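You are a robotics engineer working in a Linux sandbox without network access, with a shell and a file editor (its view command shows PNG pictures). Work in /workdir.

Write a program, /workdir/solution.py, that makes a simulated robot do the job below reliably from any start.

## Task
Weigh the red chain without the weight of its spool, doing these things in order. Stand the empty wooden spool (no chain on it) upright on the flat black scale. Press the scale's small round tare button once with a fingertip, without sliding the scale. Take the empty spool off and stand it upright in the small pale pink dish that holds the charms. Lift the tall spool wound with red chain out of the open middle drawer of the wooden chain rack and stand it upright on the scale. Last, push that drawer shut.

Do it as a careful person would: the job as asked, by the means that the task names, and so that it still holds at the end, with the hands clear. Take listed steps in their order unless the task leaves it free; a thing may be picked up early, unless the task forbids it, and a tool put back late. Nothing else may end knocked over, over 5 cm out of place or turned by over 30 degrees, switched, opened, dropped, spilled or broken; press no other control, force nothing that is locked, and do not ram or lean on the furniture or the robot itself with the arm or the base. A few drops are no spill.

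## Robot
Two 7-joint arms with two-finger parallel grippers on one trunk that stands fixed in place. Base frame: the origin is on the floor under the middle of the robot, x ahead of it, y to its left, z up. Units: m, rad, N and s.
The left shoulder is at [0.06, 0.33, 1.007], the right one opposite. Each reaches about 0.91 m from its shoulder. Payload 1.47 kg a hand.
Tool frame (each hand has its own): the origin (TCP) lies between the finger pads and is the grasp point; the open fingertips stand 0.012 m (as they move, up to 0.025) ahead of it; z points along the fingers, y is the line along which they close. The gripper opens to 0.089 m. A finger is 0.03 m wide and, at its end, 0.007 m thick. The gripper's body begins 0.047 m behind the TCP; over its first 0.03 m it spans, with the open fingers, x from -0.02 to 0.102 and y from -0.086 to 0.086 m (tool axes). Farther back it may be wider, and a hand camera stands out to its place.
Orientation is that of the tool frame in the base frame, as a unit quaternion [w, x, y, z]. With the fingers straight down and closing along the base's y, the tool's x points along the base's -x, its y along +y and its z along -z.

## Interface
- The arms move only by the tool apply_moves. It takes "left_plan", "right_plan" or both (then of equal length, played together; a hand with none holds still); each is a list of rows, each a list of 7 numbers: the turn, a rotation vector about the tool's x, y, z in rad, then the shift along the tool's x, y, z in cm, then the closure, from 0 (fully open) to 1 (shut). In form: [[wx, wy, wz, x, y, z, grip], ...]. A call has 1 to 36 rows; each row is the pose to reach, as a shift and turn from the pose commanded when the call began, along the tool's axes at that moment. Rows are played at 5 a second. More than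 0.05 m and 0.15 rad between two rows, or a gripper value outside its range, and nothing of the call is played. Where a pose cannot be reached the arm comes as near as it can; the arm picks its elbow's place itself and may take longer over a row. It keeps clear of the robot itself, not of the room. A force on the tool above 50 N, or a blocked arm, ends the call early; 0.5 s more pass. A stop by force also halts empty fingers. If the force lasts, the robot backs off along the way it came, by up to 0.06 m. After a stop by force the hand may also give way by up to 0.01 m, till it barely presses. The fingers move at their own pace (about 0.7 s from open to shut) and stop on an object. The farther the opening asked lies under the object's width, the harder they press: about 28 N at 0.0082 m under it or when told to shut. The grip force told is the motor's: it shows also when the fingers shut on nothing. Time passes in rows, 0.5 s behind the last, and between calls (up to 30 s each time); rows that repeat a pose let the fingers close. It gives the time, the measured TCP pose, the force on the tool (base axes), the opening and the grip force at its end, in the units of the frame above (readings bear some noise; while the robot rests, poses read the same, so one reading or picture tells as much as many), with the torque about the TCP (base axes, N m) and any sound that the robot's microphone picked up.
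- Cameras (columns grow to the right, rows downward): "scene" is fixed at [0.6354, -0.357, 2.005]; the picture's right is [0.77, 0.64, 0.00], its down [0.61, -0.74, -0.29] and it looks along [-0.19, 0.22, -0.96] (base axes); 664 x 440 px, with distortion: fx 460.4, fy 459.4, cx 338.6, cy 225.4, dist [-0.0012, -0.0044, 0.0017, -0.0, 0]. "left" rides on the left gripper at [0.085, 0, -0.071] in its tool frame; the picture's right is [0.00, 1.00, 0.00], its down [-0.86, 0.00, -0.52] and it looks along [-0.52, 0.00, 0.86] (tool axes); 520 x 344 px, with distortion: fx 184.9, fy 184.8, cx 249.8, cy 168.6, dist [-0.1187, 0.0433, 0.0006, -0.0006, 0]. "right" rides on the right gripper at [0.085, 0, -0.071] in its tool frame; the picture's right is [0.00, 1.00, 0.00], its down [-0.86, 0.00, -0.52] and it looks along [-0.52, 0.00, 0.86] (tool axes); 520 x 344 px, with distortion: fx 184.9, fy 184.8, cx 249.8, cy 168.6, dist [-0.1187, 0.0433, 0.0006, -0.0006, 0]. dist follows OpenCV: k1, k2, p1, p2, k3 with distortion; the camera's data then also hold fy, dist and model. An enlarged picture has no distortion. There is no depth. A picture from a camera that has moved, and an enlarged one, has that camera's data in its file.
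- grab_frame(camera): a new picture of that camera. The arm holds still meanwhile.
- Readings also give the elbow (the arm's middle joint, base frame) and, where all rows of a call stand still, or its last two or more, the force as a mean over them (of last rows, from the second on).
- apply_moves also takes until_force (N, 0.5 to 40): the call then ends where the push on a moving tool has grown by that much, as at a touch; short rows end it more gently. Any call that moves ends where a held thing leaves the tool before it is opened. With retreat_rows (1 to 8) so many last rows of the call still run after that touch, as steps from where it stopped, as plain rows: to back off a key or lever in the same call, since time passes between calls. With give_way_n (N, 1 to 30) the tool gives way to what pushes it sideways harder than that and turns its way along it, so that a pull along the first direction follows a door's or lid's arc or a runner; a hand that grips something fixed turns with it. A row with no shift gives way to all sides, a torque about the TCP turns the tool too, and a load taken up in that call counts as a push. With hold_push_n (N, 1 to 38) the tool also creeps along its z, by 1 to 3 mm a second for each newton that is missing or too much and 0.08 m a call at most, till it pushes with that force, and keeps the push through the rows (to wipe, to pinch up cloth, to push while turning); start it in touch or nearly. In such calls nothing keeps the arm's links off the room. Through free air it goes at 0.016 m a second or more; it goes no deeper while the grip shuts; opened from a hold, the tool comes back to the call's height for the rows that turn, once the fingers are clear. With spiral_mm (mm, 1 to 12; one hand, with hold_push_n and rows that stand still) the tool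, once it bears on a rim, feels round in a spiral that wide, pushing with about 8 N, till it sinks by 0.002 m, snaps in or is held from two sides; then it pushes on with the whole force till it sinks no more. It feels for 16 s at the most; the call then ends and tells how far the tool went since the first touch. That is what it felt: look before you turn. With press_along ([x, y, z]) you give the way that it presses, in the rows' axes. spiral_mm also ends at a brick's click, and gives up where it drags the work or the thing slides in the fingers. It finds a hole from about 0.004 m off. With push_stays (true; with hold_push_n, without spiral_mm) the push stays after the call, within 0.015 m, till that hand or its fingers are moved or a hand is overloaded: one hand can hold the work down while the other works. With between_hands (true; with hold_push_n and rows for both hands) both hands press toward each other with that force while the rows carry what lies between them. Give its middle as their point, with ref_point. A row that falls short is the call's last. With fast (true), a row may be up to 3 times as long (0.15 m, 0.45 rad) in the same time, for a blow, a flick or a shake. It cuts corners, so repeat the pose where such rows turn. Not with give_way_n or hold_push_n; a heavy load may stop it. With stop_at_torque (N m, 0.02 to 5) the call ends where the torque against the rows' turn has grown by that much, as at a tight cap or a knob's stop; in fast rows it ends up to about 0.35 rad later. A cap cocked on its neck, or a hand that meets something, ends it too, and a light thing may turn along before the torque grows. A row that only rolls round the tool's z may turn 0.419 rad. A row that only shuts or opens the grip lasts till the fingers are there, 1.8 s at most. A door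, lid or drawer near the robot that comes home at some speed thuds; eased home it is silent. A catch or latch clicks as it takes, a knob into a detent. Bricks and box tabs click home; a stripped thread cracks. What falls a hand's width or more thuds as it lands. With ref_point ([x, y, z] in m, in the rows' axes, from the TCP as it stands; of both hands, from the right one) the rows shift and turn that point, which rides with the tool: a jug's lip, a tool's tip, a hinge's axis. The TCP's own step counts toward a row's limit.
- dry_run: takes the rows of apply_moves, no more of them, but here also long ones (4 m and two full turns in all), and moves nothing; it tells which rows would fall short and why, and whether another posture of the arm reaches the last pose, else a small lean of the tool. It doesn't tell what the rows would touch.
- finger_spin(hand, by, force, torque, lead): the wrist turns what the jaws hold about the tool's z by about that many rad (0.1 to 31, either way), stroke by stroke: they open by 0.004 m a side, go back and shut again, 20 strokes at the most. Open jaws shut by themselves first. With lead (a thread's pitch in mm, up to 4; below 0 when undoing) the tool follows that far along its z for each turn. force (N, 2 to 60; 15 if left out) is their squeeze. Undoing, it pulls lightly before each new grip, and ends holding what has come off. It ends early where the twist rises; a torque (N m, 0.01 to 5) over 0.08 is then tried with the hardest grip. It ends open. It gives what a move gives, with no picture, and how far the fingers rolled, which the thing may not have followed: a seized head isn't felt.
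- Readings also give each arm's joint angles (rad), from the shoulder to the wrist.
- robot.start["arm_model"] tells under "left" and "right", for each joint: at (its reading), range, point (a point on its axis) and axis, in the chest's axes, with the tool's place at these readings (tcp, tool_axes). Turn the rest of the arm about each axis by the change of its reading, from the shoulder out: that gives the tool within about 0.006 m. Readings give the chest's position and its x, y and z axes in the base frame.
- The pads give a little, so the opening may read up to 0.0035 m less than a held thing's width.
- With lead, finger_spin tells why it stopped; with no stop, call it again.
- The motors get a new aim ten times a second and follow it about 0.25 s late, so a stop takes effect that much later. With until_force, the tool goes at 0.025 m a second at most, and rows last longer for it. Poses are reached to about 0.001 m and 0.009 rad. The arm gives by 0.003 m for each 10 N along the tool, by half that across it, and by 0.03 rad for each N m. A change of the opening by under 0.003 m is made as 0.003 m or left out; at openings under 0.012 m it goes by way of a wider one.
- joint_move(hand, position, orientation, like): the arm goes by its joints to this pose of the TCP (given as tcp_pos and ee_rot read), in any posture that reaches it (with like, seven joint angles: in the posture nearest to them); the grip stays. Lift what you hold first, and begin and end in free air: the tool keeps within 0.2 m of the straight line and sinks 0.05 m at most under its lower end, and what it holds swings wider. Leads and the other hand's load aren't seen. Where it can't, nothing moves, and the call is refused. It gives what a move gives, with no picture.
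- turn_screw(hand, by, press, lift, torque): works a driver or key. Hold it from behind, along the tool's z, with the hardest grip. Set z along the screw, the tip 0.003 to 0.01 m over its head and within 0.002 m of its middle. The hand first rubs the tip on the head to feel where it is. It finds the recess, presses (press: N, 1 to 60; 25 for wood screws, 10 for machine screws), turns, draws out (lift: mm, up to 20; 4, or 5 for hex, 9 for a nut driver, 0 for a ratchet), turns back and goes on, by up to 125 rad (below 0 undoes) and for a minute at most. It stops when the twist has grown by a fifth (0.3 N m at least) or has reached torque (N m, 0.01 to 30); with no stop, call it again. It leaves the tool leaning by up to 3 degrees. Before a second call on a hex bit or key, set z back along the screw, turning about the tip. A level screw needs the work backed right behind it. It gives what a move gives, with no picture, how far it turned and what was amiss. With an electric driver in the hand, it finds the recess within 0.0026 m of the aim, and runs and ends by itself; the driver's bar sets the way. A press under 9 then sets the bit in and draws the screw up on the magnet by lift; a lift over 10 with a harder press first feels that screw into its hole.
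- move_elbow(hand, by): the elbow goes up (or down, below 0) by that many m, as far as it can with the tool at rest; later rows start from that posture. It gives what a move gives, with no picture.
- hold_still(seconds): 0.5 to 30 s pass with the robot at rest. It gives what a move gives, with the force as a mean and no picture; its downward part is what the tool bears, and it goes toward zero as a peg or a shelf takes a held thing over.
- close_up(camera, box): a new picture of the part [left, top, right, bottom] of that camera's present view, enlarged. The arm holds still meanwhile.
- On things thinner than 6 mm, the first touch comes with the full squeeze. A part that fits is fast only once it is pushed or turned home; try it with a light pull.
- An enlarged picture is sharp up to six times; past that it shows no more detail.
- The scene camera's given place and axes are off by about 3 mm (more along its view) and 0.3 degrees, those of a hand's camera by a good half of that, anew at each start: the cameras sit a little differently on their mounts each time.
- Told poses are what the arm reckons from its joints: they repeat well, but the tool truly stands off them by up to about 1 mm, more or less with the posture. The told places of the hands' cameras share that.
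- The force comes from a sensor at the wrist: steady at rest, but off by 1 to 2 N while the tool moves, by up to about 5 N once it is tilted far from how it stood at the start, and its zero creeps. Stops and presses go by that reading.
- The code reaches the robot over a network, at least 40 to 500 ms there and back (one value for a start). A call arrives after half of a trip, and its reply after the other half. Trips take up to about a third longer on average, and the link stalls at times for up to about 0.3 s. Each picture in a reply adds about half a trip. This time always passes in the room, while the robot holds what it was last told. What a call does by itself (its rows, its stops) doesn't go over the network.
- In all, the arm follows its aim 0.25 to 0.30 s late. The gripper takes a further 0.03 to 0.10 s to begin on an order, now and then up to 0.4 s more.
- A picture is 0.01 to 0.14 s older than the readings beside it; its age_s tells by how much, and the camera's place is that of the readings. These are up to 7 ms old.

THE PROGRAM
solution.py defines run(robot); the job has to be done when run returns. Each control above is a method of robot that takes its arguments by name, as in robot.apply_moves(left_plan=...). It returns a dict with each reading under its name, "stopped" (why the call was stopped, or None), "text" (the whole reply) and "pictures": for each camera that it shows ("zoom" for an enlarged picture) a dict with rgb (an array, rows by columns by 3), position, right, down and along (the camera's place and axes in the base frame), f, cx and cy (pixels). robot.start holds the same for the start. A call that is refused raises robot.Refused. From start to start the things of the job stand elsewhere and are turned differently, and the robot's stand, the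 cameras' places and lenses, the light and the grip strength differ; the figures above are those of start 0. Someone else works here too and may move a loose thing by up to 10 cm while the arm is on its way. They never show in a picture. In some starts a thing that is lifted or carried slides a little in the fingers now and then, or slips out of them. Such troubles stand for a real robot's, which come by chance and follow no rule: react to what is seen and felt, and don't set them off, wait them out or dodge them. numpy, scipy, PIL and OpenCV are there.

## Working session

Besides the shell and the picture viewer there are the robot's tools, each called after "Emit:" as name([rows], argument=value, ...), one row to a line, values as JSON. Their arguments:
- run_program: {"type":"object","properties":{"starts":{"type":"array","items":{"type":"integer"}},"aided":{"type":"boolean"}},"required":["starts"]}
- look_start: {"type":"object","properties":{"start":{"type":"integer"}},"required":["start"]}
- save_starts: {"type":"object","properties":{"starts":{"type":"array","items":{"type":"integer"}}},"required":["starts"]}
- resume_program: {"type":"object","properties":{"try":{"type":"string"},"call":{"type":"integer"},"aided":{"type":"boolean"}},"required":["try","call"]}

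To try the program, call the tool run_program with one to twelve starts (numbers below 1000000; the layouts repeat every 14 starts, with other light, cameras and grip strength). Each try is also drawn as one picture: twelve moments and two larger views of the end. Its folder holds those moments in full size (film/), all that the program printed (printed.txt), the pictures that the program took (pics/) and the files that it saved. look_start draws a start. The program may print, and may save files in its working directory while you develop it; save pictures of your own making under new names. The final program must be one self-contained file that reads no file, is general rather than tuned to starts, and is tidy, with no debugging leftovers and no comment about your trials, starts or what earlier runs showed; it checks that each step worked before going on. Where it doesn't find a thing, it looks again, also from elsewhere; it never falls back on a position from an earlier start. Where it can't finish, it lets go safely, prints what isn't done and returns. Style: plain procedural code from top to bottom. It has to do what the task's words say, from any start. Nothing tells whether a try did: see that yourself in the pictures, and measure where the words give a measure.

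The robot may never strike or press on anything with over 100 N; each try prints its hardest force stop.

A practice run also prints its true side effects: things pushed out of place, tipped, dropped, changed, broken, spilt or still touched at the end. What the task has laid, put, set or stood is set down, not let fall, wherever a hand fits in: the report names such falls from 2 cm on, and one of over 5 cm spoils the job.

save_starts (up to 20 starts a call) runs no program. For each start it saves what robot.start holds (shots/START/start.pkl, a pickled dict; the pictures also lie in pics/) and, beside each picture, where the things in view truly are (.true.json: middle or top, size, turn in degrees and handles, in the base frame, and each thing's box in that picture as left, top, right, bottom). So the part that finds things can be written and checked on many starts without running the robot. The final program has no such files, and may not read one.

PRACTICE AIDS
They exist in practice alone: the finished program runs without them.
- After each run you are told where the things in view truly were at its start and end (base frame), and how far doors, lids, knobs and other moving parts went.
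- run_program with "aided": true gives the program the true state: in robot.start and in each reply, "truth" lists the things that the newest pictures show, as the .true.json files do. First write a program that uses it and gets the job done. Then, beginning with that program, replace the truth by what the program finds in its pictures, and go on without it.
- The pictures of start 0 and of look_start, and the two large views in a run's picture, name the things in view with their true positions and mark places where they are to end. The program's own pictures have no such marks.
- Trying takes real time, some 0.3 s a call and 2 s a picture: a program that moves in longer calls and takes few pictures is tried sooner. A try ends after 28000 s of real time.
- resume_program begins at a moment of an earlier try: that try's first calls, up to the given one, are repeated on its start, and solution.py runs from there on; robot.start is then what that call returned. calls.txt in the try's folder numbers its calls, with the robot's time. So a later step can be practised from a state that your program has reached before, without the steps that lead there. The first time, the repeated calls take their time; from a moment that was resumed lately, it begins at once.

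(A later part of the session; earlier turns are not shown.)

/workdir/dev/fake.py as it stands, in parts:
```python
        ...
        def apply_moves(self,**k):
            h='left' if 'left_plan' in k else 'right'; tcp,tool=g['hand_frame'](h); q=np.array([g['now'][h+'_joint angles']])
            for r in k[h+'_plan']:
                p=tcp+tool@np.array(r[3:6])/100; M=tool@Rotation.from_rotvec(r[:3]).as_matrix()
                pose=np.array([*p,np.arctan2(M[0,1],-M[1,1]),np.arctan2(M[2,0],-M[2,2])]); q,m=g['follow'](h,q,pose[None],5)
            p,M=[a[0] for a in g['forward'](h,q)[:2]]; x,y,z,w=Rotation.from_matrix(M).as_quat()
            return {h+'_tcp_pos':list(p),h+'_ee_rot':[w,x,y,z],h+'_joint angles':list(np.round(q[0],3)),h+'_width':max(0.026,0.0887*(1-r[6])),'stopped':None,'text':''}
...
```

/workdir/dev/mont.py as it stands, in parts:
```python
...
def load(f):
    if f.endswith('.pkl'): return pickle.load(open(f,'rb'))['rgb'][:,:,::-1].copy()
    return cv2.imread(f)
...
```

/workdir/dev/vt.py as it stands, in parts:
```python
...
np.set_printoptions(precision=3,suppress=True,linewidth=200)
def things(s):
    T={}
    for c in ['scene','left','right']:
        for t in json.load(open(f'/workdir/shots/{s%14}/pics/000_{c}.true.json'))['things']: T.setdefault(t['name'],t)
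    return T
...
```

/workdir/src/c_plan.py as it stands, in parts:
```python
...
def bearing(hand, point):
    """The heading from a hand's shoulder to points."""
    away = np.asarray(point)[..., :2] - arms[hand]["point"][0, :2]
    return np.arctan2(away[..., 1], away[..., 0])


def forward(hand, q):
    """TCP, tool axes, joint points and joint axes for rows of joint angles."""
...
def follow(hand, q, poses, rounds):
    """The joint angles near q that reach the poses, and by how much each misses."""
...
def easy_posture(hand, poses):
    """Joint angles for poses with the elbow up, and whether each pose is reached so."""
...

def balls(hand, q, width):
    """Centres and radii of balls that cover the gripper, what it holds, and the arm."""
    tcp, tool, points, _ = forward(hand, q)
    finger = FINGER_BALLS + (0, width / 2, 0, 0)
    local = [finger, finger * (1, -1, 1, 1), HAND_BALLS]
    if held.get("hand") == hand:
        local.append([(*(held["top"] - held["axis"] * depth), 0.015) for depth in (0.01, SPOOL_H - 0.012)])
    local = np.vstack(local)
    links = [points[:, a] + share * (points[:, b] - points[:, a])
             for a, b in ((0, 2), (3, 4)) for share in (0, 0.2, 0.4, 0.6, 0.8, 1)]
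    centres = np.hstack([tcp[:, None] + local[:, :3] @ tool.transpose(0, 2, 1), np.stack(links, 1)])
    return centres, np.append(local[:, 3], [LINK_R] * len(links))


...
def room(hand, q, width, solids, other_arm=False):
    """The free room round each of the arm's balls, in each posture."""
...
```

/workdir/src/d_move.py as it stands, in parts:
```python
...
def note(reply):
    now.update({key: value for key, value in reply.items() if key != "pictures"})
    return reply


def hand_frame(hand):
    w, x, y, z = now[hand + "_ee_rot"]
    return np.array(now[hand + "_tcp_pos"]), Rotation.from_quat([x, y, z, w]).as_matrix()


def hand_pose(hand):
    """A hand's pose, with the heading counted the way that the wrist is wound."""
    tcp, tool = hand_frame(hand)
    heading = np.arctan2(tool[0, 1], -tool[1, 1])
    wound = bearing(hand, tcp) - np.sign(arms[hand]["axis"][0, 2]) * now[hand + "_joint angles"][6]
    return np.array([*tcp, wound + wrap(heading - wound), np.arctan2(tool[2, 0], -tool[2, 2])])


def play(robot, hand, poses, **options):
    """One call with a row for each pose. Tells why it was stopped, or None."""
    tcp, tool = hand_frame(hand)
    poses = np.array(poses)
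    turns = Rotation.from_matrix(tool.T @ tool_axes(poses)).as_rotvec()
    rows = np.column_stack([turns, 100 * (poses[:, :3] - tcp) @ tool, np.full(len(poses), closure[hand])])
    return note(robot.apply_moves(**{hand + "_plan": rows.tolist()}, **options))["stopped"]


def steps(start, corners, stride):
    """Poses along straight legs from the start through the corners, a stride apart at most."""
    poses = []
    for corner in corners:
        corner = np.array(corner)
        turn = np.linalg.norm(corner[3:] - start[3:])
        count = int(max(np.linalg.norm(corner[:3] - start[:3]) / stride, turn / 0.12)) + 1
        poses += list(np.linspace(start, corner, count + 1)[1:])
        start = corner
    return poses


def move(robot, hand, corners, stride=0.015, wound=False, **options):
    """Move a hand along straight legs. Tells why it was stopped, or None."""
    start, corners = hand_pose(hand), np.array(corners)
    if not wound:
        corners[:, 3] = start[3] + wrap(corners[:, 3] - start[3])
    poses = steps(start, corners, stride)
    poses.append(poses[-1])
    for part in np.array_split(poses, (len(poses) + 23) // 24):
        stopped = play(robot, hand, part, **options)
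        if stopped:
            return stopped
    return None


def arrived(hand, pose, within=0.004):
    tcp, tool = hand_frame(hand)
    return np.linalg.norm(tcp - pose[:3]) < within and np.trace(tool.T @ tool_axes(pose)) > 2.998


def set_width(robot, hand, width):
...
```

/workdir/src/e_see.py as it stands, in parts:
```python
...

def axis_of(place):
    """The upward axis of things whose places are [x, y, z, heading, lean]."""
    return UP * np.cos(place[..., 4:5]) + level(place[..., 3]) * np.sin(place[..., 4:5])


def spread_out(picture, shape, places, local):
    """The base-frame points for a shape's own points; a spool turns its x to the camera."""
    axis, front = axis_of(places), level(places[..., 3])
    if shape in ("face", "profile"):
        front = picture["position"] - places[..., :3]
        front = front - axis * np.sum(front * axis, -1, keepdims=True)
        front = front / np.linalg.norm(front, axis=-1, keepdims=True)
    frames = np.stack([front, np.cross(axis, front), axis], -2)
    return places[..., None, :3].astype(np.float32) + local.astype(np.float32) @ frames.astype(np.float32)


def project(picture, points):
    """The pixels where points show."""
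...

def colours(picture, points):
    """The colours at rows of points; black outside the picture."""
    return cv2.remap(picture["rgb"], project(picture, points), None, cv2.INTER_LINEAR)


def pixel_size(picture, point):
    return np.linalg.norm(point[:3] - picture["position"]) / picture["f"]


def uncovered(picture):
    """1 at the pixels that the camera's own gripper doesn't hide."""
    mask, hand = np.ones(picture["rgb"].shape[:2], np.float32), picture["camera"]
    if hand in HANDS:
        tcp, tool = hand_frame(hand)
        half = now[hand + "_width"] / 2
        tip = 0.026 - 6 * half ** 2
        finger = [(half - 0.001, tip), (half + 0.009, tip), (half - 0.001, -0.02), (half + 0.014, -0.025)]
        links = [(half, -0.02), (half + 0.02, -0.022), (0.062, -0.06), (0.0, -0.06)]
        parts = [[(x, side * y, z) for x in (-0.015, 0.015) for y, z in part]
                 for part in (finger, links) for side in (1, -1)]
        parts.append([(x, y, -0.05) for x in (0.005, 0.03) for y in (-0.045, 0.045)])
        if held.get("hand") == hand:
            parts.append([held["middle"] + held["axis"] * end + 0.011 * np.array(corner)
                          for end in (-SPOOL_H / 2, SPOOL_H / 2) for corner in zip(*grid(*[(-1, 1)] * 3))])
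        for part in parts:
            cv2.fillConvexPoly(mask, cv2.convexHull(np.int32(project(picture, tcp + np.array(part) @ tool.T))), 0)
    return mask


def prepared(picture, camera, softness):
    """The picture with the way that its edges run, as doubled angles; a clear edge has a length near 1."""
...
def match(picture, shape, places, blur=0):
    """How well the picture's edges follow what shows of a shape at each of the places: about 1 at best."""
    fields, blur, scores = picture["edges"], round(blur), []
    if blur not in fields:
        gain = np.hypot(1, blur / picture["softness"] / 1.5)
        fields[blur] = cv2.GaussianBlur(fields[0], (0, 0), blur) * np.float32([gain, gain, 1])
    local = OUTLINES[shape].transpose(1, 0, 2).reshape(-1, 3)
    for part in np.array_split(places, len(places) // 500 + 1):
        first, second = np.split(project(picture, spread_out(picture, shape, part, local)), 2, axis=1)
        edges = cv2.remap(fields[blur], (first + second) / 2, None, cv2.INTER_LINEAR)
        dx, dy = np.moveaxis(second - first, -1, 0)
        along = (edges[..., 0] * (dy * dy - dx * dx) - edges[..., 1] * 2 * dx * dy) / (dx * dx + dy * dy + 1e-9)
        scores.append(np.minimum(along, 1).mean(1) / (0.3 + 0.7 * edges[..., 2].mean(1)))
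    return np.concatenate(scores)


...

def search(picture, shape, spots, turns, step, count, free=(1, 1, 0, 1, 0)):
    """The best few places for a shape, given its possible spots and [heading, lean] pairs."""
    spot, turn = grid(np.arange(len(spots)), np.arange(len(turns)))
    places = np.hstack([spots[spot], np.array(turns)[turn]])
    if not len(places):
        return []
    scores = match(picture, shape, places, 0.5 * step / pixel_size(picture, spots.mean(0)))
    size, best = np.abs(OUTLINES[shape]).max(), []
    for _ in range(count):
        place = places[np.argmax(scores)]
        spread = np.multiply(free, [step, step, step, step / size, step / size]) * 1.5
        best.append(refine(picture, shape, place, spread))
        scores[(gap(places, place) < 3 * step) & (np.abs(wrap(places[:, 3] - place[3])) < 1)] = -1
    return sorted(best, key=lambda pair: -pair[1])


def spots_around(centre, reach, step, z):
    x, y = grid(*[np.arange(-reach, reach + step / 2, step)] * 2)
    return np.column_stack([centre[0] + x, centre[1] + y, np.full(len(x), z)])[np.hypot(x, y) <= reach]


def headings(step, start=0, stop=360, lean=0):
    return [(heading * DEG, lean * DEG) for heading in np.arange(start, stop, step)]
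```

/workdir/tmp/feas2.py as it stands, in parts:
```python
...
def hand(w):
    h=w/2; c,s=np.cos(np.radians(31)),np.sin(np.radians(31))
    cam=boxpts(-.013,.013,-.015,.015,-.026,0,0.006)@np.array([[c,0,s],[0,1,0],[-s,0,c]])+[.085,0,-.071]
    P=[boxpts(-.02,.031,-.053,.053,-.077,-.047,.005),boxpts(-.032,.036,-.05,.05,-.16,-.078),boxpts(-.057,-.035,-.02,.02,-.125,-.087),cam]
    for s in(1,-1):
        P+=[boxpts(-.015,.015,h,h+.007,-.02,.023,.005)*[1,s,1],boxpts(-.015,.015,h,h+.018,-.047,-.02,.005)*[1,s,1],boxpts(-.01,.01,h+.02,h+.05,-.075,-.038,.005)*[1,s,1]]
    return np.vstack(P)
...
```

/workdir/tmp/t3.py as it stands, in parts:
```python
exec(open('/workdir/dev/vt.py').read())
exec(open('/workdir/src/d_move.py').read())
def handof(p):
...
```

View /workdir/tmp/a.png

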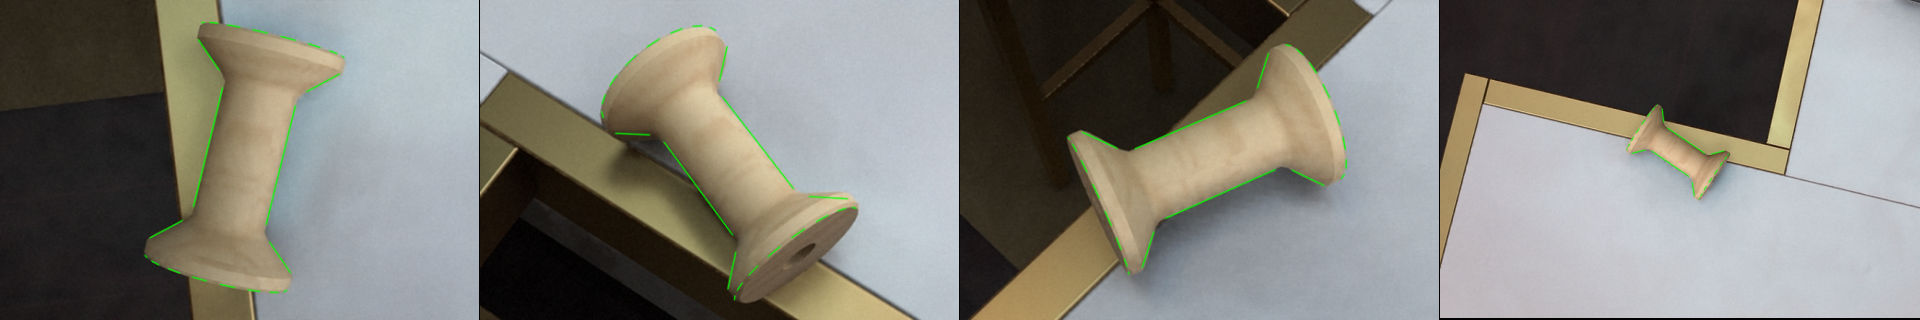

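```bash
cd /workdir && mkdir -p old && cp -r src old/src_v1 && cp solution.py old/aided_solution.py && cat > src/a_head.py <<'EOF'
"""Tare the scale with the empty spool, then put the spool of red chain on it.

Lengths are in metres and angles in radians, in the robot's base frame.
A hand's pose is [x, y, z, heading, tilt]: the jaws close along a level line,
and the fingers lean from straight down toward the heading by the tilt, with
the hand's camera on top. A thing's place is [x, y, z, heading, lean]: its
upward axis leans toward the heading by the lean.
"""
import cv2
import numpy as np
from scipy.spatial.transform import Rotation

HANDS = ("left", "right")
SPOOLS = ("empty", "red")
TITLES = dict(rack="the rack", scale="the scale", dish="the dish", empty="the empty spool", red="the red spool")
DEG = np.pi / 180
UP = np.array([0.0, 0.0, 1.0])

# Sizes of the things. Boxes are x0, x1, y0, y1, z0, z1, slant, with heights from the bench.
BENCH_Z = 0.94
CLUTTER_Z = BENCH_Z + 0.047         # the small things on the bench stay under this
SPOOL_R, SPOOL_H, BARREL_R, BORE_R = 0.0135, 0.043, 0.0067, 0.0035
DISH_R, DISH_Z = 0.048, BENCH_Z + 0.022
DISH_FLOOR_R, DISH_FLOOR_Z = 0.038, BENCH_Z + 0.004
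DISH_WALL = (0.037, 0.041, -0.0125, 0.0125, 0.0, 0.022, 0.36)
CHARM_H = 0.0015
SCALE_Z = BENCH_Z + 0.018
SCALE_HALF, SCALE_CORNER = (0.085, 0.11), 0.021
SCALE_BOX = (-0.085, 0.085, -0.11, 0.11, -1.0, 0.018, 0.0)
PAN_AT, DISPLAY_AT, BUTTON_AT = (0.0, 0.018), (0.0, -0.086), (0.056, -0.086)
DISPLAY_HALF = (0.030, 0.012)
BUTTON_R, BUTTON_Z = 0.009, SCALE_Z + 0.003

# The furniture, in the rack's frame. That lies at the front foot of the rack's
# right side: x runs the way that the drawers shut, y along them.
TRAY_Z = BENCH_Z + 0.14
TRAY_BOX = (-0.045, 0.068, 0.031, 0.386, -1.0, 0.14, 0.0)
DRAWER_TRAVEL = 0.125
DRAWER_POST = (-0.076, 0.027)       # bare wood beside the hanging chains
POST_Z = BENCH_Z + 0.2
DRAWER_BOXES = [(-0.099, -0.051, 0.015, 0.402, 0.11, 0.247, 0.22), (-0.06, 0.077, 0.006, 0.411, 0.125, 0.203, 0.0)]
RACK_BOX = (-0.009, 0.26, -0.005, 0.422, 0.0, 0.38, 0.265)
BESIDE_RACK = [(-0.07, 0.4, 0.43, 0.8, 0.0, 0.6, 0.0), (-0.2, 0.4, 0.6, 0.9, 0.0, 1.0, 0.0),
               (-0.4, -0.2, 0.68, 1.2, 0.0, 1.0, 0.0)]
BENCH_BOX = (-0.227, 2.0, -2.0, 0.5, -1.0, 0.0, 0.0)
OFF_BENCH = [(-2.0, -0.227, -2.0, 2.0, -2.0, 2.0, 0.0), (-2.0, -0.075, -0.308, 2.0, -2.0, 2.0, 0.0),
             (0.262, 2.0, -0.308, 2.0, -2.0, 2.0, 0.0)]
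WORK_MIDDLE, WORK_REACH = (0.05, -0.35), 0.45
BENCH_LOOKOUTS = [(0.08, -0.2), (-0.05, -0.45), (0.2, -0.45), (-0.05, -0.68)]
TRAY_LOOKOUTS = [(0.0, 0.17), (0.0, 0.09), (0.0, 0.28)]

# The gripper, in tool axes. Balls are x, y, z, radius; a finger's y counts from its pad.
FULL_WIDTH = 0.0887
STRADDLE = 0.048                    # the opening for a spool that stands free
NARROW = 0.039                      # fits between the pegs of the drawer
FLANGE_AT = np.array([0.0, 0.0, -0.001])         # where a free spool's top is held
DRAWER_FLANGE_AT = np.array([-0.005, 0.0, 0.007])
DRAWER_TILT = 20 * DEG              # clears the drawer's front and the drawer above
TIP_Z = 0.018                       # where a lying spool is held
FINGERTIP = np.array([-0.015, 0.0, 0.023])       # the lower edge of the shut fingers
FINGER_BALLS = np.array([(x, 0.0035, 0.0205, 0.0035) for x in (-0.012, 0.0, 0.012)]
                        + [(x, 0.004, 0.009, 0.0065) for x in (-0.009, 0.009)]
                        + [(0.0, 0.007, -0.008, 0.015), (0.0, 0.012, -0.032, 0.019), (0.0, 0.037, -0.055, 0.021)])
HAND_BALLS = np.array([(0.003, y, z, 0.04) for y in (-0.025, 0.025) for z in (-0.078, -0.105, -0.135)]
                      + [(0.0, 0.0, z, 0.054) for z in (-0.17, -0.21, -0.25)]
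                      + [(-0.04, 0.0, -0.105, 0.032), (0.06, 0.0, -0.11, 0.02), (0.092, 0.0, -0.083, 0.027)])
LINK_R = 0.068

# The way of a spool's foot off its peg, and on to where the hand looks from: back, up and the tool's tilt.
OFF_PEG = [(0.0, 0.0, DRAWER_TILT), (0.0, 0.022, DRAWER_TILT), (0.0, 0.04, 24 * DEG), (-0.004, 0.078, 32 * DEG),
           (-0.004, 0.12, 41 * DEG), (0.1, 0.125, 42 * DEG)]

arms = {}       # each arm's joints, from robot.start
now = {}        # the newest readings
closure = {}    # what each gripper was last told
found = {}      # the places where the things were last seen
kept = {}       # pictures for later use: the bench, and the grain on each spool's top
unsure = set()  # the spools that have tumbled, until it is seen which end is their top
held = {}       # the grip of the hand that holds a spool


class Stuck(Exception):
    """A step of the job can't be done."""


class Slipped(Exception):
    """A spool has left the fingers."""
EOF
cat > src/b_geom.py <<'EOF'


# ---------------------------------------------------------------- geometry

def wrap(angle):
    return (angle + np.pi) % (2 * np.pi) - np.pi


def level(heading):
    """The level unit vector of a heading."""
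    return np.stack([np.cos(heading), np.sin(heading), np.zeros_like(heading)], -1)


def grid(*values):
    """Every combination of the values, as flat arrays."""
    return [column.ravel() for column in np.meshgrid(*values, indexing="ij")]


def on(place, local, z=0.0):
    """The base-frame points at height z for points given in a thing's own frame."""
    return np.array([place[0], place[1], z]) + np.array(local) @ level(place[3] + np.array([0, np.pi / 2]))


def gap(a, b):
    """The level distance between points."""
    return np.linalg.norm(np.asarray(a)[..., :2] - np.asarray(b)[..., :2], axis=-1)


def spots_around(centre, reach, step, z):
    x, y = grid(*[np.arange(-reach, reach + step / 2, step)] * 2)
    return np.column_stack([centre[0] + x, centre[1] + y, np.full(len(x), z)])[np.hypot(x, y) <= reach]


def axis_of(place):
    """The upward axes of things."""
    return UP * np.cos(place[..., 4:5]) + level(place[..., 3]) * np.sin(place[..., 4:5])


def place_of(middle, axis):
    """The places of spools, given their middles and upward axes."""
    angles = np.stack([np.arctan2(axis[..., 1], axis[..., 0]), np.arccos(np.clip(axis[..., 2], -1, 1))], -1)
    return np.concatenate([middle, angles], -1)


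def lying(place):
    return np.abs(np.cos(place[..., 4])) < 0.7


def half_height(lean):
    """How high a spool's middle is over its lowest point."""
    return SPOOL_H / 2 * np.abs(np.cos(lean)) + SPOOL_R * np.abs(np.sin(lean))


def tool_axes(pose):
    """The rotation matrices of poses."""
    ahead, tilt = level(pose[..., 3]), pose[..., 4:5]
    x = ahead * np.cos(tilt) + UP * np.sin(tilt)
    z = ahead * np.sin(tilt) - UP * np.cos(tilt)
    return np.stack([x, np.cross(z, x), z], -1)


def pose_for(point, tool_point, heading, tilt):
    """The poses that bring a point of the tool to a point of the room."""
    heading, tilt = np.broadcast_arrays(heading, tilt)
    pose = np.stack([0.0 * tilt, 0.0 * tilt, 0.0 * tilt, heading, tilt], -1)
    pose[..., :3] = point - tool_axes(pose) @ tool_point
    return pose


def shifted(pose, back=0.0, up=0.0):
    """The pose drawn back against its heading and raised."""
    pose = np.array(pose)
    pose[..., :3] += up * UP - back * level(pose[..., 3])
    return pose


def hover(pose):
    """The pose from which a hand looks at its work and goes in."""
    return shifted(pose, 0.03, 0.06)


def apart(a, b):
    """How far poses differ, with a radian counted as 0.15 m."""
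    return np.linalg.norm(a[..., :3] - b[..., :3], axis=-1) + 0.15 * np.abs(wrap(a[..., 3:] - b[..., 3:])).sum(-1)


def carried(grip, pose):
    """The places of a gripped spool at poses of the hand."""
    tool = tool_axes(pose)
    return place_of(pose[..., :3] + tool @ grip["middle"], tool @ grip["axis"])


# ---------------------------------------------------------------- the room

def boxes(place, sizes):
    """Solids for boxes that are given in a thing's frame."""
    return [(place[0], place[1], place[3], *size) for size in sizes]


def distance(points, solids):
    """How far points lie from the nearest of the solids; below 0 inside one."""
    at_x, at_y, turn, x0, x1, y0, y1, z0, z1, slant = np.transpose(solids)
    dx, dy, z = points[..., 0:1] - at_x, points[..., 1:2] - at_y, points[..., 2:3] - BENCH_Z
    x, y = dx * np.cos(turn) + dy * np.sin(turn) - slant * (z - z0), dy * np.cos(turn) - dx * np.sin(turn)
    out = np.stack([np.maximum(x0 - x, x - x1), np.maximum(y0 - y, y - y1), np.maximum(z0 - z, z - z1)])
    return (np.linalg.norm(np.maximum(out, 0), axis=0) + np.minimum(out.max(0), 0)).min(-1)


def over(points, name, box):
    """Whether points lie over a box of a thing."""
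    return distance(points[..., :3] * (1, 1, 0) + (BENCH_Z - 0.5) * UP, boxes(found[name], [box])) < 0


def inland(points):
    """How far inside the bench's edges points lie."""
    return distance(points, boxes(found["rack"], OFF_BENCH))


def ground(points):
    """The height of what a spool would rest on at the points."""
    return np.select([over(points, "rack", TRAY_BOX), over(points, "scale", SCALE_BOX),
                      gap(points, found["dish"]) < DISH_FLOOR_R], [TRAY_Z, SCALE_Z, DISH_FLOOR_Z + CHARM_H], BENCH_Z)


def furniture():
    """The solids of the rack, its drawer and what stands beside it."""
    return boxes(found["rack"], [RACK_BOX] + BESIDE_RACK) + boxes(found["drawer"], DRAWER_BOXES)


def things(but=None):
    """The solids of the scale, the dish and the spools."""
    solids = boxes(found["scale"], [SCALE_BOX]) if "scale" in found else []
    if "dish" in found:
        solids += [(*found["dish"][:2], turn, *DISH_WALL) for turn in np.arange(12) * 30 * DEG]
    for name in SPOOLS:
        if name in found and name != but:
            place = found[name]
            length, height = half_height(place[4] + np.pi / 2), place[2] + half_height(place[4]) - BENCH_Z
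            solids += boxes(place, [(-length, length, -SPOOL_R, SPOOL_R, 0.0, height, 0.0)])
    return solids


def surroundings(but=None):
    return furniture() + things(but) + boxes(found["rack"], [BENCH_BOX])
EOF
python3 - <<'EOF'
s=open('/workdir/src/c_plan.py').read()
s=s[:s.index('def balls')]
s+='''def balls(hand, q, width, load=None):
    """Centres and radii of balls that cover the gripper, its load and the arm."""
    tcp, tool, points, _ = forward(hand, q)
    finger = FINGER_BALLS + (0, width / 2, 0, 0)
    local = [finger, finger * (1, -1, 1, 1), HAND_BALLS]
    if load:
        local.append([(*(load["middle"] + load["axis"] * along), 0.014) for along in (-0.011, 0.011)])
    local = np.vstack(local)
    links = [points[:, a] + share * (points[:, b] - points[:, a])
             for a, b in ((0, 2), (3, 4)) for share in (0, 0.2, 0.4, 0.6, 0.8, 1)]
    centres = np.hstack([tcp[:, None] + local[:, :3] @ tool.transpose(0, 2, 1), np.stack(links, 1)])
    return centres, np.append(local[:, 3], [LINK_R] * len(links))


def other_hand(hand):
    return HANDS[hand == "left"]


def laden(hand):
    return held.get("hand") == hand


def strain(hand, stages, width, solids):
    """How awkward each choice is, given its pose at every stage; infinite where it can't be done."""
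    cost = 0.15 * np.abs(wrap(stages[0][:, 3] - bearing(hand, stages[0])))
    for poses in stages:
        alive = np.flatnonzero(np.isfinite(cost))
        if not len(alive):
            break
        q, reached = easy_posture(hand, poses[alive])
        centres, radii = balls(hand, q, width)
        free = distance(centres, solids) - radii
        low = centres[..., 2] - radii < CLUTTER_Z
        extra = (2 * np.maximum(1.0 - q[:, 3], 0) + 2 * np.maximum(0.6 - q[:, 5], 0)
                 + 15 * np.maximum(np.minimum(radii, 0.03) - free, 0).sum(1)
                 + 10 * (low * radii * clutter(centres)).sum(1))
        cost[alive] += np.where(reached & (free.min(1) > 0.001), extra, np.inf)
    return cost


def route_room(hand, q, solids):
    """The free room round each ball of a moving arm, from the solids and from the other arm."""
    centres, radii = balls(hand, q, now[hand + "_width"], held if laden(hand) else None)
    other = other_hand(hand)
    theirs, their_radii = balls(other, np.array([now[other + "_joint angles"]]), now[other + "_width"])
    large = their_radii > 0.01
    between = np.linalg.norm(centres[:, :, None] - theirs[0, large], axis=-1) - their_radii[large] - 0.02
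    return np.minimum(distance(centres, solids), between.min(-1)) - radii


def plan_route(hand, goal):
    """Poses that lead a hand to the goal, or None. A spool is carried low and well inside the bench's edges."""
    start, goal = hand_pose(hand), np.array(goal)
    goal[3] = bearing(hand, goal) + wrap(goal[3] - bearing(hand, goal))
    q_start, q_goal = np.array([now[hand + "_joint angles"]]), easy_posture(hand, goal[None])[0]
    small_things = (*BENCH_BOX[:5], CLUTTER_Z - BENCH_Z - 0.015, 0.0)
    solids = furniture() + boxes(found["rack"], [small_things]) + things(held.get("name"))[13:]
    at_ends = route_room(hand, np.vstack([q_start, q_goal]), solids).min(0)
    shoulder, random = arms[hand]["point"][0], np.random.default_rng(0)
    first = (200, 0.8, 0.025, 1.0) if laden(hand) and apart(start, goal) > 0.1 else (1, 0, 0.025, 1.0)
    for count, spread, margin, swivel in (first, (60, 0.4, 0.025, 1.0), (200, 1, 0.025, 1.3),
                                          (200, 0.6, 0.012, 1.3), (400, 1, 0.005, np.pi)):
        needed, swivel = np.minimum(margin, at_ends - 0.004), max(swivel, abs(q_start[0, 2]) + 0.2)
        corners = np.tile(np.linspace(start, goal, 4), (count, 1, 1))
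        via, size = corners[1:, 1:3], (count - 1, 2)
        via[...] = np.stack([start, goal]) + random.uniform(0, 0.5, (*size, 1)) * [goal - start, start - goal]
        via[..., :2] += random.uniform(-0.15, 0.15, (*size, 2)) * spread
        via[..., 2] += 0.25 * spread * random.uniform(0, 1, size) ** (4 if laden(hand) else 1)
        if not laden(hand):
            via[..., :2] += random.uniform(-0.1, 0.6 * spread, (*size, 1)) * (shoulder[:2] - via[..., :2])
            via[..., 4] += random.uniform(-0.2, 0.5, size) * spread
        paths = np.concatenate([np.linspace(corners[:, k], corners[:, k + 1], 15)[1:] for k in range(3)])
        q, alive, effort = np.repeat(q_start, count, 0), np.arange(count), np.zeros(count)
        if laden(hand):
            peril = 40 * np.exp(-np.maximum(inland(paths), 0) / 0.035) + 40 * (paths[..., 2] - BENCH_Z)
            effort += (peril[1:] * np.linalg.norm(np.diff(paths[..., :3], axis=0), axis=-1)).sum(0)
        for poses in paths:
            reached, miss = follow(hand, q, poses[alive], 3)
            effort[alive] += np.linalg.norm(reached - q, axis=1)
            fine = ((miss < 0.003) & (reached[:, 3] > min(0.55, q_start[0, 3]) - 0.03) & (reached[:, 3] < 2.9)
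                    & (np.abs(reached[:, 2]) < swivel) & (route_room(hand, reached, solids) > needed).all(1))
            q, alive = reached[fine], alive[fine]
            if not len(alive):
                break
        if len(alive):
            return corners[alive[np.argmin(effort[alive] + 2 * np.linalg.norm(q - q_goal, axis=1))], 1:]
    return None
'''
s=s.replace("things(held.get(\"name\"))[13:]","spool_solids(held.get(\"name\"))")
open('/workdir/src/c_plan.py','w').write(s)
s=open('/workdir/src/b_geom.py').read()
old=s[s.index('def things'):]
new='''def spool_solids(but=None):
    solids = []
    for name in SPOOLS:
        if name in found and name != but:
            place = found[name]
            length, height = half_height(place[4] + np.pi / 2), place[2] + half_height(place[4]) - BENCH_Z
            solids += boxes(place, [(-length, length, -SPOOL_R, SPOOL_R, 0.0, height, 0.0)])
    return solids


def standing_about(but=None):
    """The solids of all that is known to stand on the bench."""
    solids = furniture() + spool_solids(but)
    if "scale" in found:
        solids += boxes(found["scale"], [SCALE_BOX])
    if "dish" in found:
        solids += [(*found["dish"][:2], turn, *DISH_WALL) for turn in np.arange(12) * 30 * DEG]
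    return solids


def surroundings(but=None):
    return standing_about(but) + boxes(found["rack"], [BENCH_BOX])
'''
open('/workdir/src/b_geom.py','w').write(s.replace(old,new))
s=open('/workdir/src/d_move.py').read()
old=s[s.index('def play'):]
new='''def play(robot, hand, poses, **options):
    """One call with a row for each pose. Tells why it was stopped, or None."""
    tcp, tool = hand_frame(hand)
    poses = np.array(poses)
    turns = Rotation.from_matrix(tool.T @ tool_axes(poses)).as_rotvec()
    rows = np.column_stack([turns, 100 * (poses[:, :3] - tcp) @ tool, np.full(len(poses), closure[hand])])
    stopped = note(robot.apply_moves(**{hand + "_plan": rows.tolist()}, **options))["stopped"]
    if laden(hand) and now[hand + "_width"] < BARREL_R:
        place = carried(held, hand_pose(hand))
        found[held["name"]] = np.array([place[0], place[1], ground(place) + SPOOL_H / 2, 0.0, 0.0])
        unsure.add(held["name"])
        held.clear()
        raise Slipped
    return stopped


def steps(start, corners, stride):
    """Poses along straight legs from the start through the corners, a stride apart at most."""
    poses = []
    for corner in corners:
        turn = np.linalg.norm(corner[3:] - start[3:])
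        count = int(max(np.linalg.norm(corner[:3] - start[:3]) / stride, turn / 0.12)) + 1
        poses += list(np.linspace(start, corner, count + 1)[1:])
        start = corner
    return poses


def move(robot, hand, corners, stride=0.012, wound=False, **options):
    """Move a hand along straight legs. Tells why it was stopped, or None."""
    start, corners = hand_pose(hand), np.array(corners)
    if not wound:
        corners[:, 3] = start[3] + wrap(corners[:, 3] - start[3])
    poses = steps(start, corners, stride)
    poses.append(poses[-1])
    for part in np.array_split(poses, (len(poses) + 29) // 30):
        stopped = play(robot, hand, part, **options)
        if stopped:
            return stopped
    return None


def set_width(robot, hand, width):
    wanted = float(np.clip(1 - width / FULL_WIDTH, 0, 1))
    if wanted != closure[hand]:
        closure[hand] = wanted
        note(robot.apply_moves(**{hand + "_plan": [[0.0] * 6 + [wanted]] * 3}))


def travel(robot, hand, goal):
    """Bring a hand to a pose through free air. Tells whether it got there."""
    for _ in range(4):
        if apart(hand_pose(hand), goal) < 0.006:
            return True
        route = plan_route(hand, goal)
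        if route is None:
            return False
        move(robot, hand, route, stride=0.018 if laden(hand) else 0.04, wound=True)
    return apart(hand_pose(hand), goal) < 0.012


def park(robot, hand):
    """Draw a hand back beside its shoulder, out of the other's way and out of the picture."""
    shoulder = arms[hand]["point"][0]
    side = np.sign(shoulder[1])
    outward, tilt = grid(side * np.array([-10, 5, 20, 35]) * DEG, np.array([10, 25]) * DEG)
    poses = pose_for(shoulder + 0.27 * level(outward) + 0.24 * UP, np.zeros(3), outward, tilt)
    if apart(poses, hand_pose(hand)).min() > 0.02:
        cost = strain(hand, [poses], FULL_WIDTH, furniture()) - side * outward
        for choice in np.argsort(cost)[:3]:
            if np.isfinite(cost[choice]) and travel(robot, hand, poses[choice]):
                break
'''
open('/workdir/src/d_move.py','w').write(s.replace(old,new))
s=open('/workdir/src/e_see.py').read()
s=s.replace(s[s.index('def axis_of'):s.index('def spread_out')],'')
s=s.replace(s[s.index('def spots_around'):s.index('def headings')],'')
s=s.replace('''        if held.get("hand") == hand:''','''        if laden(hand):''')
s=s.replace('''    """The colours at rows of points; black outside the picture."""
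    return cv2.remap(picture["rgb"], project(picture, points), None, cv2.INTER_LINEAR)
''','''    """The colours at points; black outside the picture."""
    return sample(picture["rgb"], project(picture, points))
''')
s=s.replace('''def colours(''','''def sample(image, pixels):
    """An image's values at pixels."""
    flat = pixels.reshape(-1, 2)
    rows = np.resize(flat, (len(flat) // 256 + 1, 256, 2))
    values = cv2.remap(image, rows, None, cv2.INTER_LINEAR).reshape(-1, *image.shape[2:])
    return values[:len(flat)].reshape(*pixels.shape[:-1], *image.shape[2:])


def colours(''')
s=s.replace("cv2.remap(fields[blur], (first + second) / 2, None, cv2.INTER_LINEAR)","sample(fields[blur], (first + second) / 2)")
s=s.replace("free=(1, 1, 0, 1, 0)","free")
open('/workdir/src/e_see.py','w').write(s)
EOF
cat > src/f_find.py <<'EOF'


# ---------------------------------------------------------------- looking

def snap(robot, camera):
    return prepared(note(robot.grab_frame(camera=camera))["pictures"][camera], camera, 0.8)


def enlarge(robot, frame, point, reach):
    """A new picture of the part of a frame that lies within the reach of a point."""
    size = np.array(frame["rgb"].shape[1::-1])
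    half = size * np.clip(reach / pixel_size(frame, point) / size[1], 1 / 12, 1 / 2)
    middle = np.clip(project(frame, point[:3]), half, size - half)
    box = [int(edge) for edge in (*(middle - half), *(middle + half))]
    return prepared(note(robot.close_up(camera=frame["camera"], box=box))["pictures"]["zoom"], frame["camera"], 1.5)


def clutter(points):
    """How crowded with edges the bench is under the points: 0 where it is bare, 1 at most."""
    scene = kept["bench"]
    if "crowd" not in scene:
        edges = np.linalg.norm(scene["edges"][0][..., :2], axis=2)
        scene["crowd"] = np.maximum(1 - 4 * cv2.GaussianBlur(np.maximum(edges - 0.3, 0), (0, 0), 6), 0)
    return 1 - sample(scene["crowd"], project(scene, points * (1, 1, 0) + BENCH_Z * UP))


def ring(place, radii, along, count=24):
    """Points on circles round a thing's axis, that far along it."""
    axis, side = axis_of(place), level(place[3] + np.pi / 2)
    angles = np.arange(count)[:, None] * 2 * np.pi / count
    spokes = side * np.cos(angles) + np.cross(axis, side) * np.sin(angles)
    return place[:3] + along * axis + np.multiply.outer(radii, spokes)


def typical(picture, points):
    """The median colour of those points that show."""
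    shown = sample(picture["edges"][0], project(picture, points))[..., 2] > 0.9
    return np.median(colours(picture, points)[shown], axis=0) + 1 if shown.any() else np.ones(3)


def sight_rack(picture):
    spots = spots_around((0.5, 0.15), 0.55, 0.016, BENCH_Z)
    place, score = search(picture, "rack", spots, headings(3, -60, 91), 0.016, 4, (1, 1, 0, 1, 0))[0]
    return place if score > 0.55 else None


def sight_scale(picture, centre, reach):
    """The place of the dark oblong with its bright display, or None."""
    spots = spots_around(centre, reach, 0.01, SCALE_Z)
    for place, score in search(picture, "scale", spots, headings(6), 0.01, 5, (1, 1, 0.4, 1, 0)):
        top = typical(picture, ring(place, [0.03, 0.06], 0))
        around = typical(picture, ring(place, [0.15], 0))
        if score > 0.55 and top.sum() < 0.8 * around.sum():
            return np.array([place[0], place[1], SCALE_Z, place[3], 0.0])
    return None


def sight_dish(picture, centre, reach):
    """The place of the round thing whose wall is pinker than the bench, or None."""
    spots = spots_around(centre, reach, 0.004, BENCH_Z)
    for place, score in search(picture, "dish", spots, [(0, 0)], 0.004, 4, (1, 1, 0.7, 0, 0)):
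        wall, around = typical(picture, ring(place, [0.043], 0.014)), typical(picture, ring(place, [0.062], 0))
        if score > 0.42 and wall[0] / wall[1] > 1.03 * around[0] / around[1]:
            return np.array([place[0], place[1], BENCH_Z, 0.0, 0.0])
    return None


def spool_fits(picture, centre, reach, step, count):
    """Places where a standing or a lying spool fits the picture, each with its score, the best first."""
    fits = []
    for shape, turns, free, stride in (("face", [(0, 0)], (1, 1, 0.5, 0, 0), step),
                                       ("profile", headings(15, 0, 180, 90), (1, 1, 0.5, 1, 0.5), 1.5 * step)):
        spots = spots_around(centre, reach, stride, 0.0)
        spots[:, 2] = ground(spots) + half_height(turns[0][1])
        probes = spots + (0.008, 0, SPOOL_H / 2) if shape == "face" else spots
        colour = colours(picture, probes)
        spots = spots[(colour[:, 0] > 40) & (colour[:, 2] < 0.97 * colour[:, 0]) & (inland(spots) > -0.01)]
        fits += search(picture, shape, spots, turns, stride, count, free)
    return sorted(fits, key=lambda fit: -fit[1])


def is_spool(picture, name, place):
    """Whether the colours at a place are those of that spool: wood, an open bore, and red chain or none."""
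    view = picture["position"] - place[:3]
    slant = np.linalg.norm(np.cross(view, axis_of(place))) / np.linalg.norm(view)
    angle, along = grid(np.linspace(-0.7, 0.7, 7), np.linspace(-0.013, 0.013, 14))
    barrel = colours(picture, spread_out(picture, "profile", place, 0.008 * level(angle) + np.outer(along, UP)))
    red = np.mean(barrel[:, 0] > 1.7 * barrel[:, 1] + 10) > 0.04
    if (slant > 0.3 or name not in found) and red != (name == "red"):
        return False
    if lying(place):
        wood = typical(picture, np.concatenate([ring(place, [0.008], end * 0.017) for end in (-1, 1)]))
        return wood[2] < 0.95 * wood[0]
    wood = typical(picture, ring(place, [0.006, 0.008, 0.0105], SPOOL_H / 2))
    bore = colours(picture, ring(place, [0.0015, 0.0026], SPOOL_H / 2)).sum(-1)
    return wood[2] < wood[0] and np.percentile(bore, 25) < 0.45 * wood.sum()


def grain(picture, place):
    """The wood grain on the upper end of a spool, by radius and angle."""
    points = ring(place, np.arange(0.0045, 0.0125, 0.0002), SPOOL_H / 2, 240)
    shade = np.tile(np.log(colours(picture, points)[..., 1:].sum(-1) + 5), 3)
    detail = cv2.GaussianBlur(shade, (0, 0), 1.2) - cv2.GaussianBlur(shade, (0, 0), 8)
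    detail = detail[2:-2, 240:480]
    limit = 2 * np.median(np.abs(detail))
    detail = np.clip(detail, -limit, limit)
    detail -= detail.mean(1, keepdims=True)
    return detail / (np.linalg.norm(detail) + 1e-9)


def likeness(a, b):
    """How alike two grains are at their best turn: 1 at most."""
    return np.fft.irfft(np.fft.rfft(a) * np.conj(np.fft.rfft(b))).sum(0).max()


def right_way_round(picture, name, place):
    """A spool's place with the axis toward its top end. After a tumble, the grain tells the ends apart."""
    axis, view = axis_of(place), picture["position"] - place[:3]
    facing = place_of(place[:3], axis * np.sign(axis @ view))
    end_shows = picture["camera"] in HANDS and abs(axis @ view) > 0.6 * np.linalg.norm(view)
    agreement = axis @ axis_of(found.get(name, place))
    if abs(agreement) < 0.7:
        unsure.add(name)
    if name not in unsure:
        if end_shows and name not in kept:
            kept[name] = grain(picture, facing)
        return place_of(place[:3], axis * np.sign(agreement))
    if end_shows and name in kept:
        unsure.discard(name)
        is_top = likeness(kept[name], grain(picture, facing)) > 0.45
        return facing if is_top else place_of(place[:3], -axis_of(facing))
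    return place


def sight_spool(robot, frame, name, centre, reach):
    """The place of a spool, checked in an enlarged picture, or None."""
    guesses = spool_fits(frame, centre, reach, max(0.002, pixel_size(frame, centre)), 6)
    if frame["camera"] == "scene" and name in unsure:
        guesses += spool_fits(enlarge(robot, frame, found[name], 0.14), found[name], 0.22, 0.002, 4)
    taken = [found[other] for other in SPOOLS if other != name and other in found]
    for guess, score in sorted(guesses, key=lambda fit: -fit[1])[:8]:
        if score < 0.35 or any(gap(guess, place) < 0.012 for place in taken):
            continue
        picture = enlarge(robot, frame, guess, 0.04)
        for place, fit in spool_fits(picture, guess, 0.025, 0.0015, 3):
            if fit > 0.5 and all(gap(place, other) > 0.02 for other in taken[:1] if gap(other, guess) < 0) \
                    and is_spool(picture, name, place):
                if not lying(place):
                    place[2] = ground(place) + SPOOL_H / 2
                return right_way_round(picture, name, place)
        taken.append(guess)
    return None
EOF
echo ok
```

```text
ok
```

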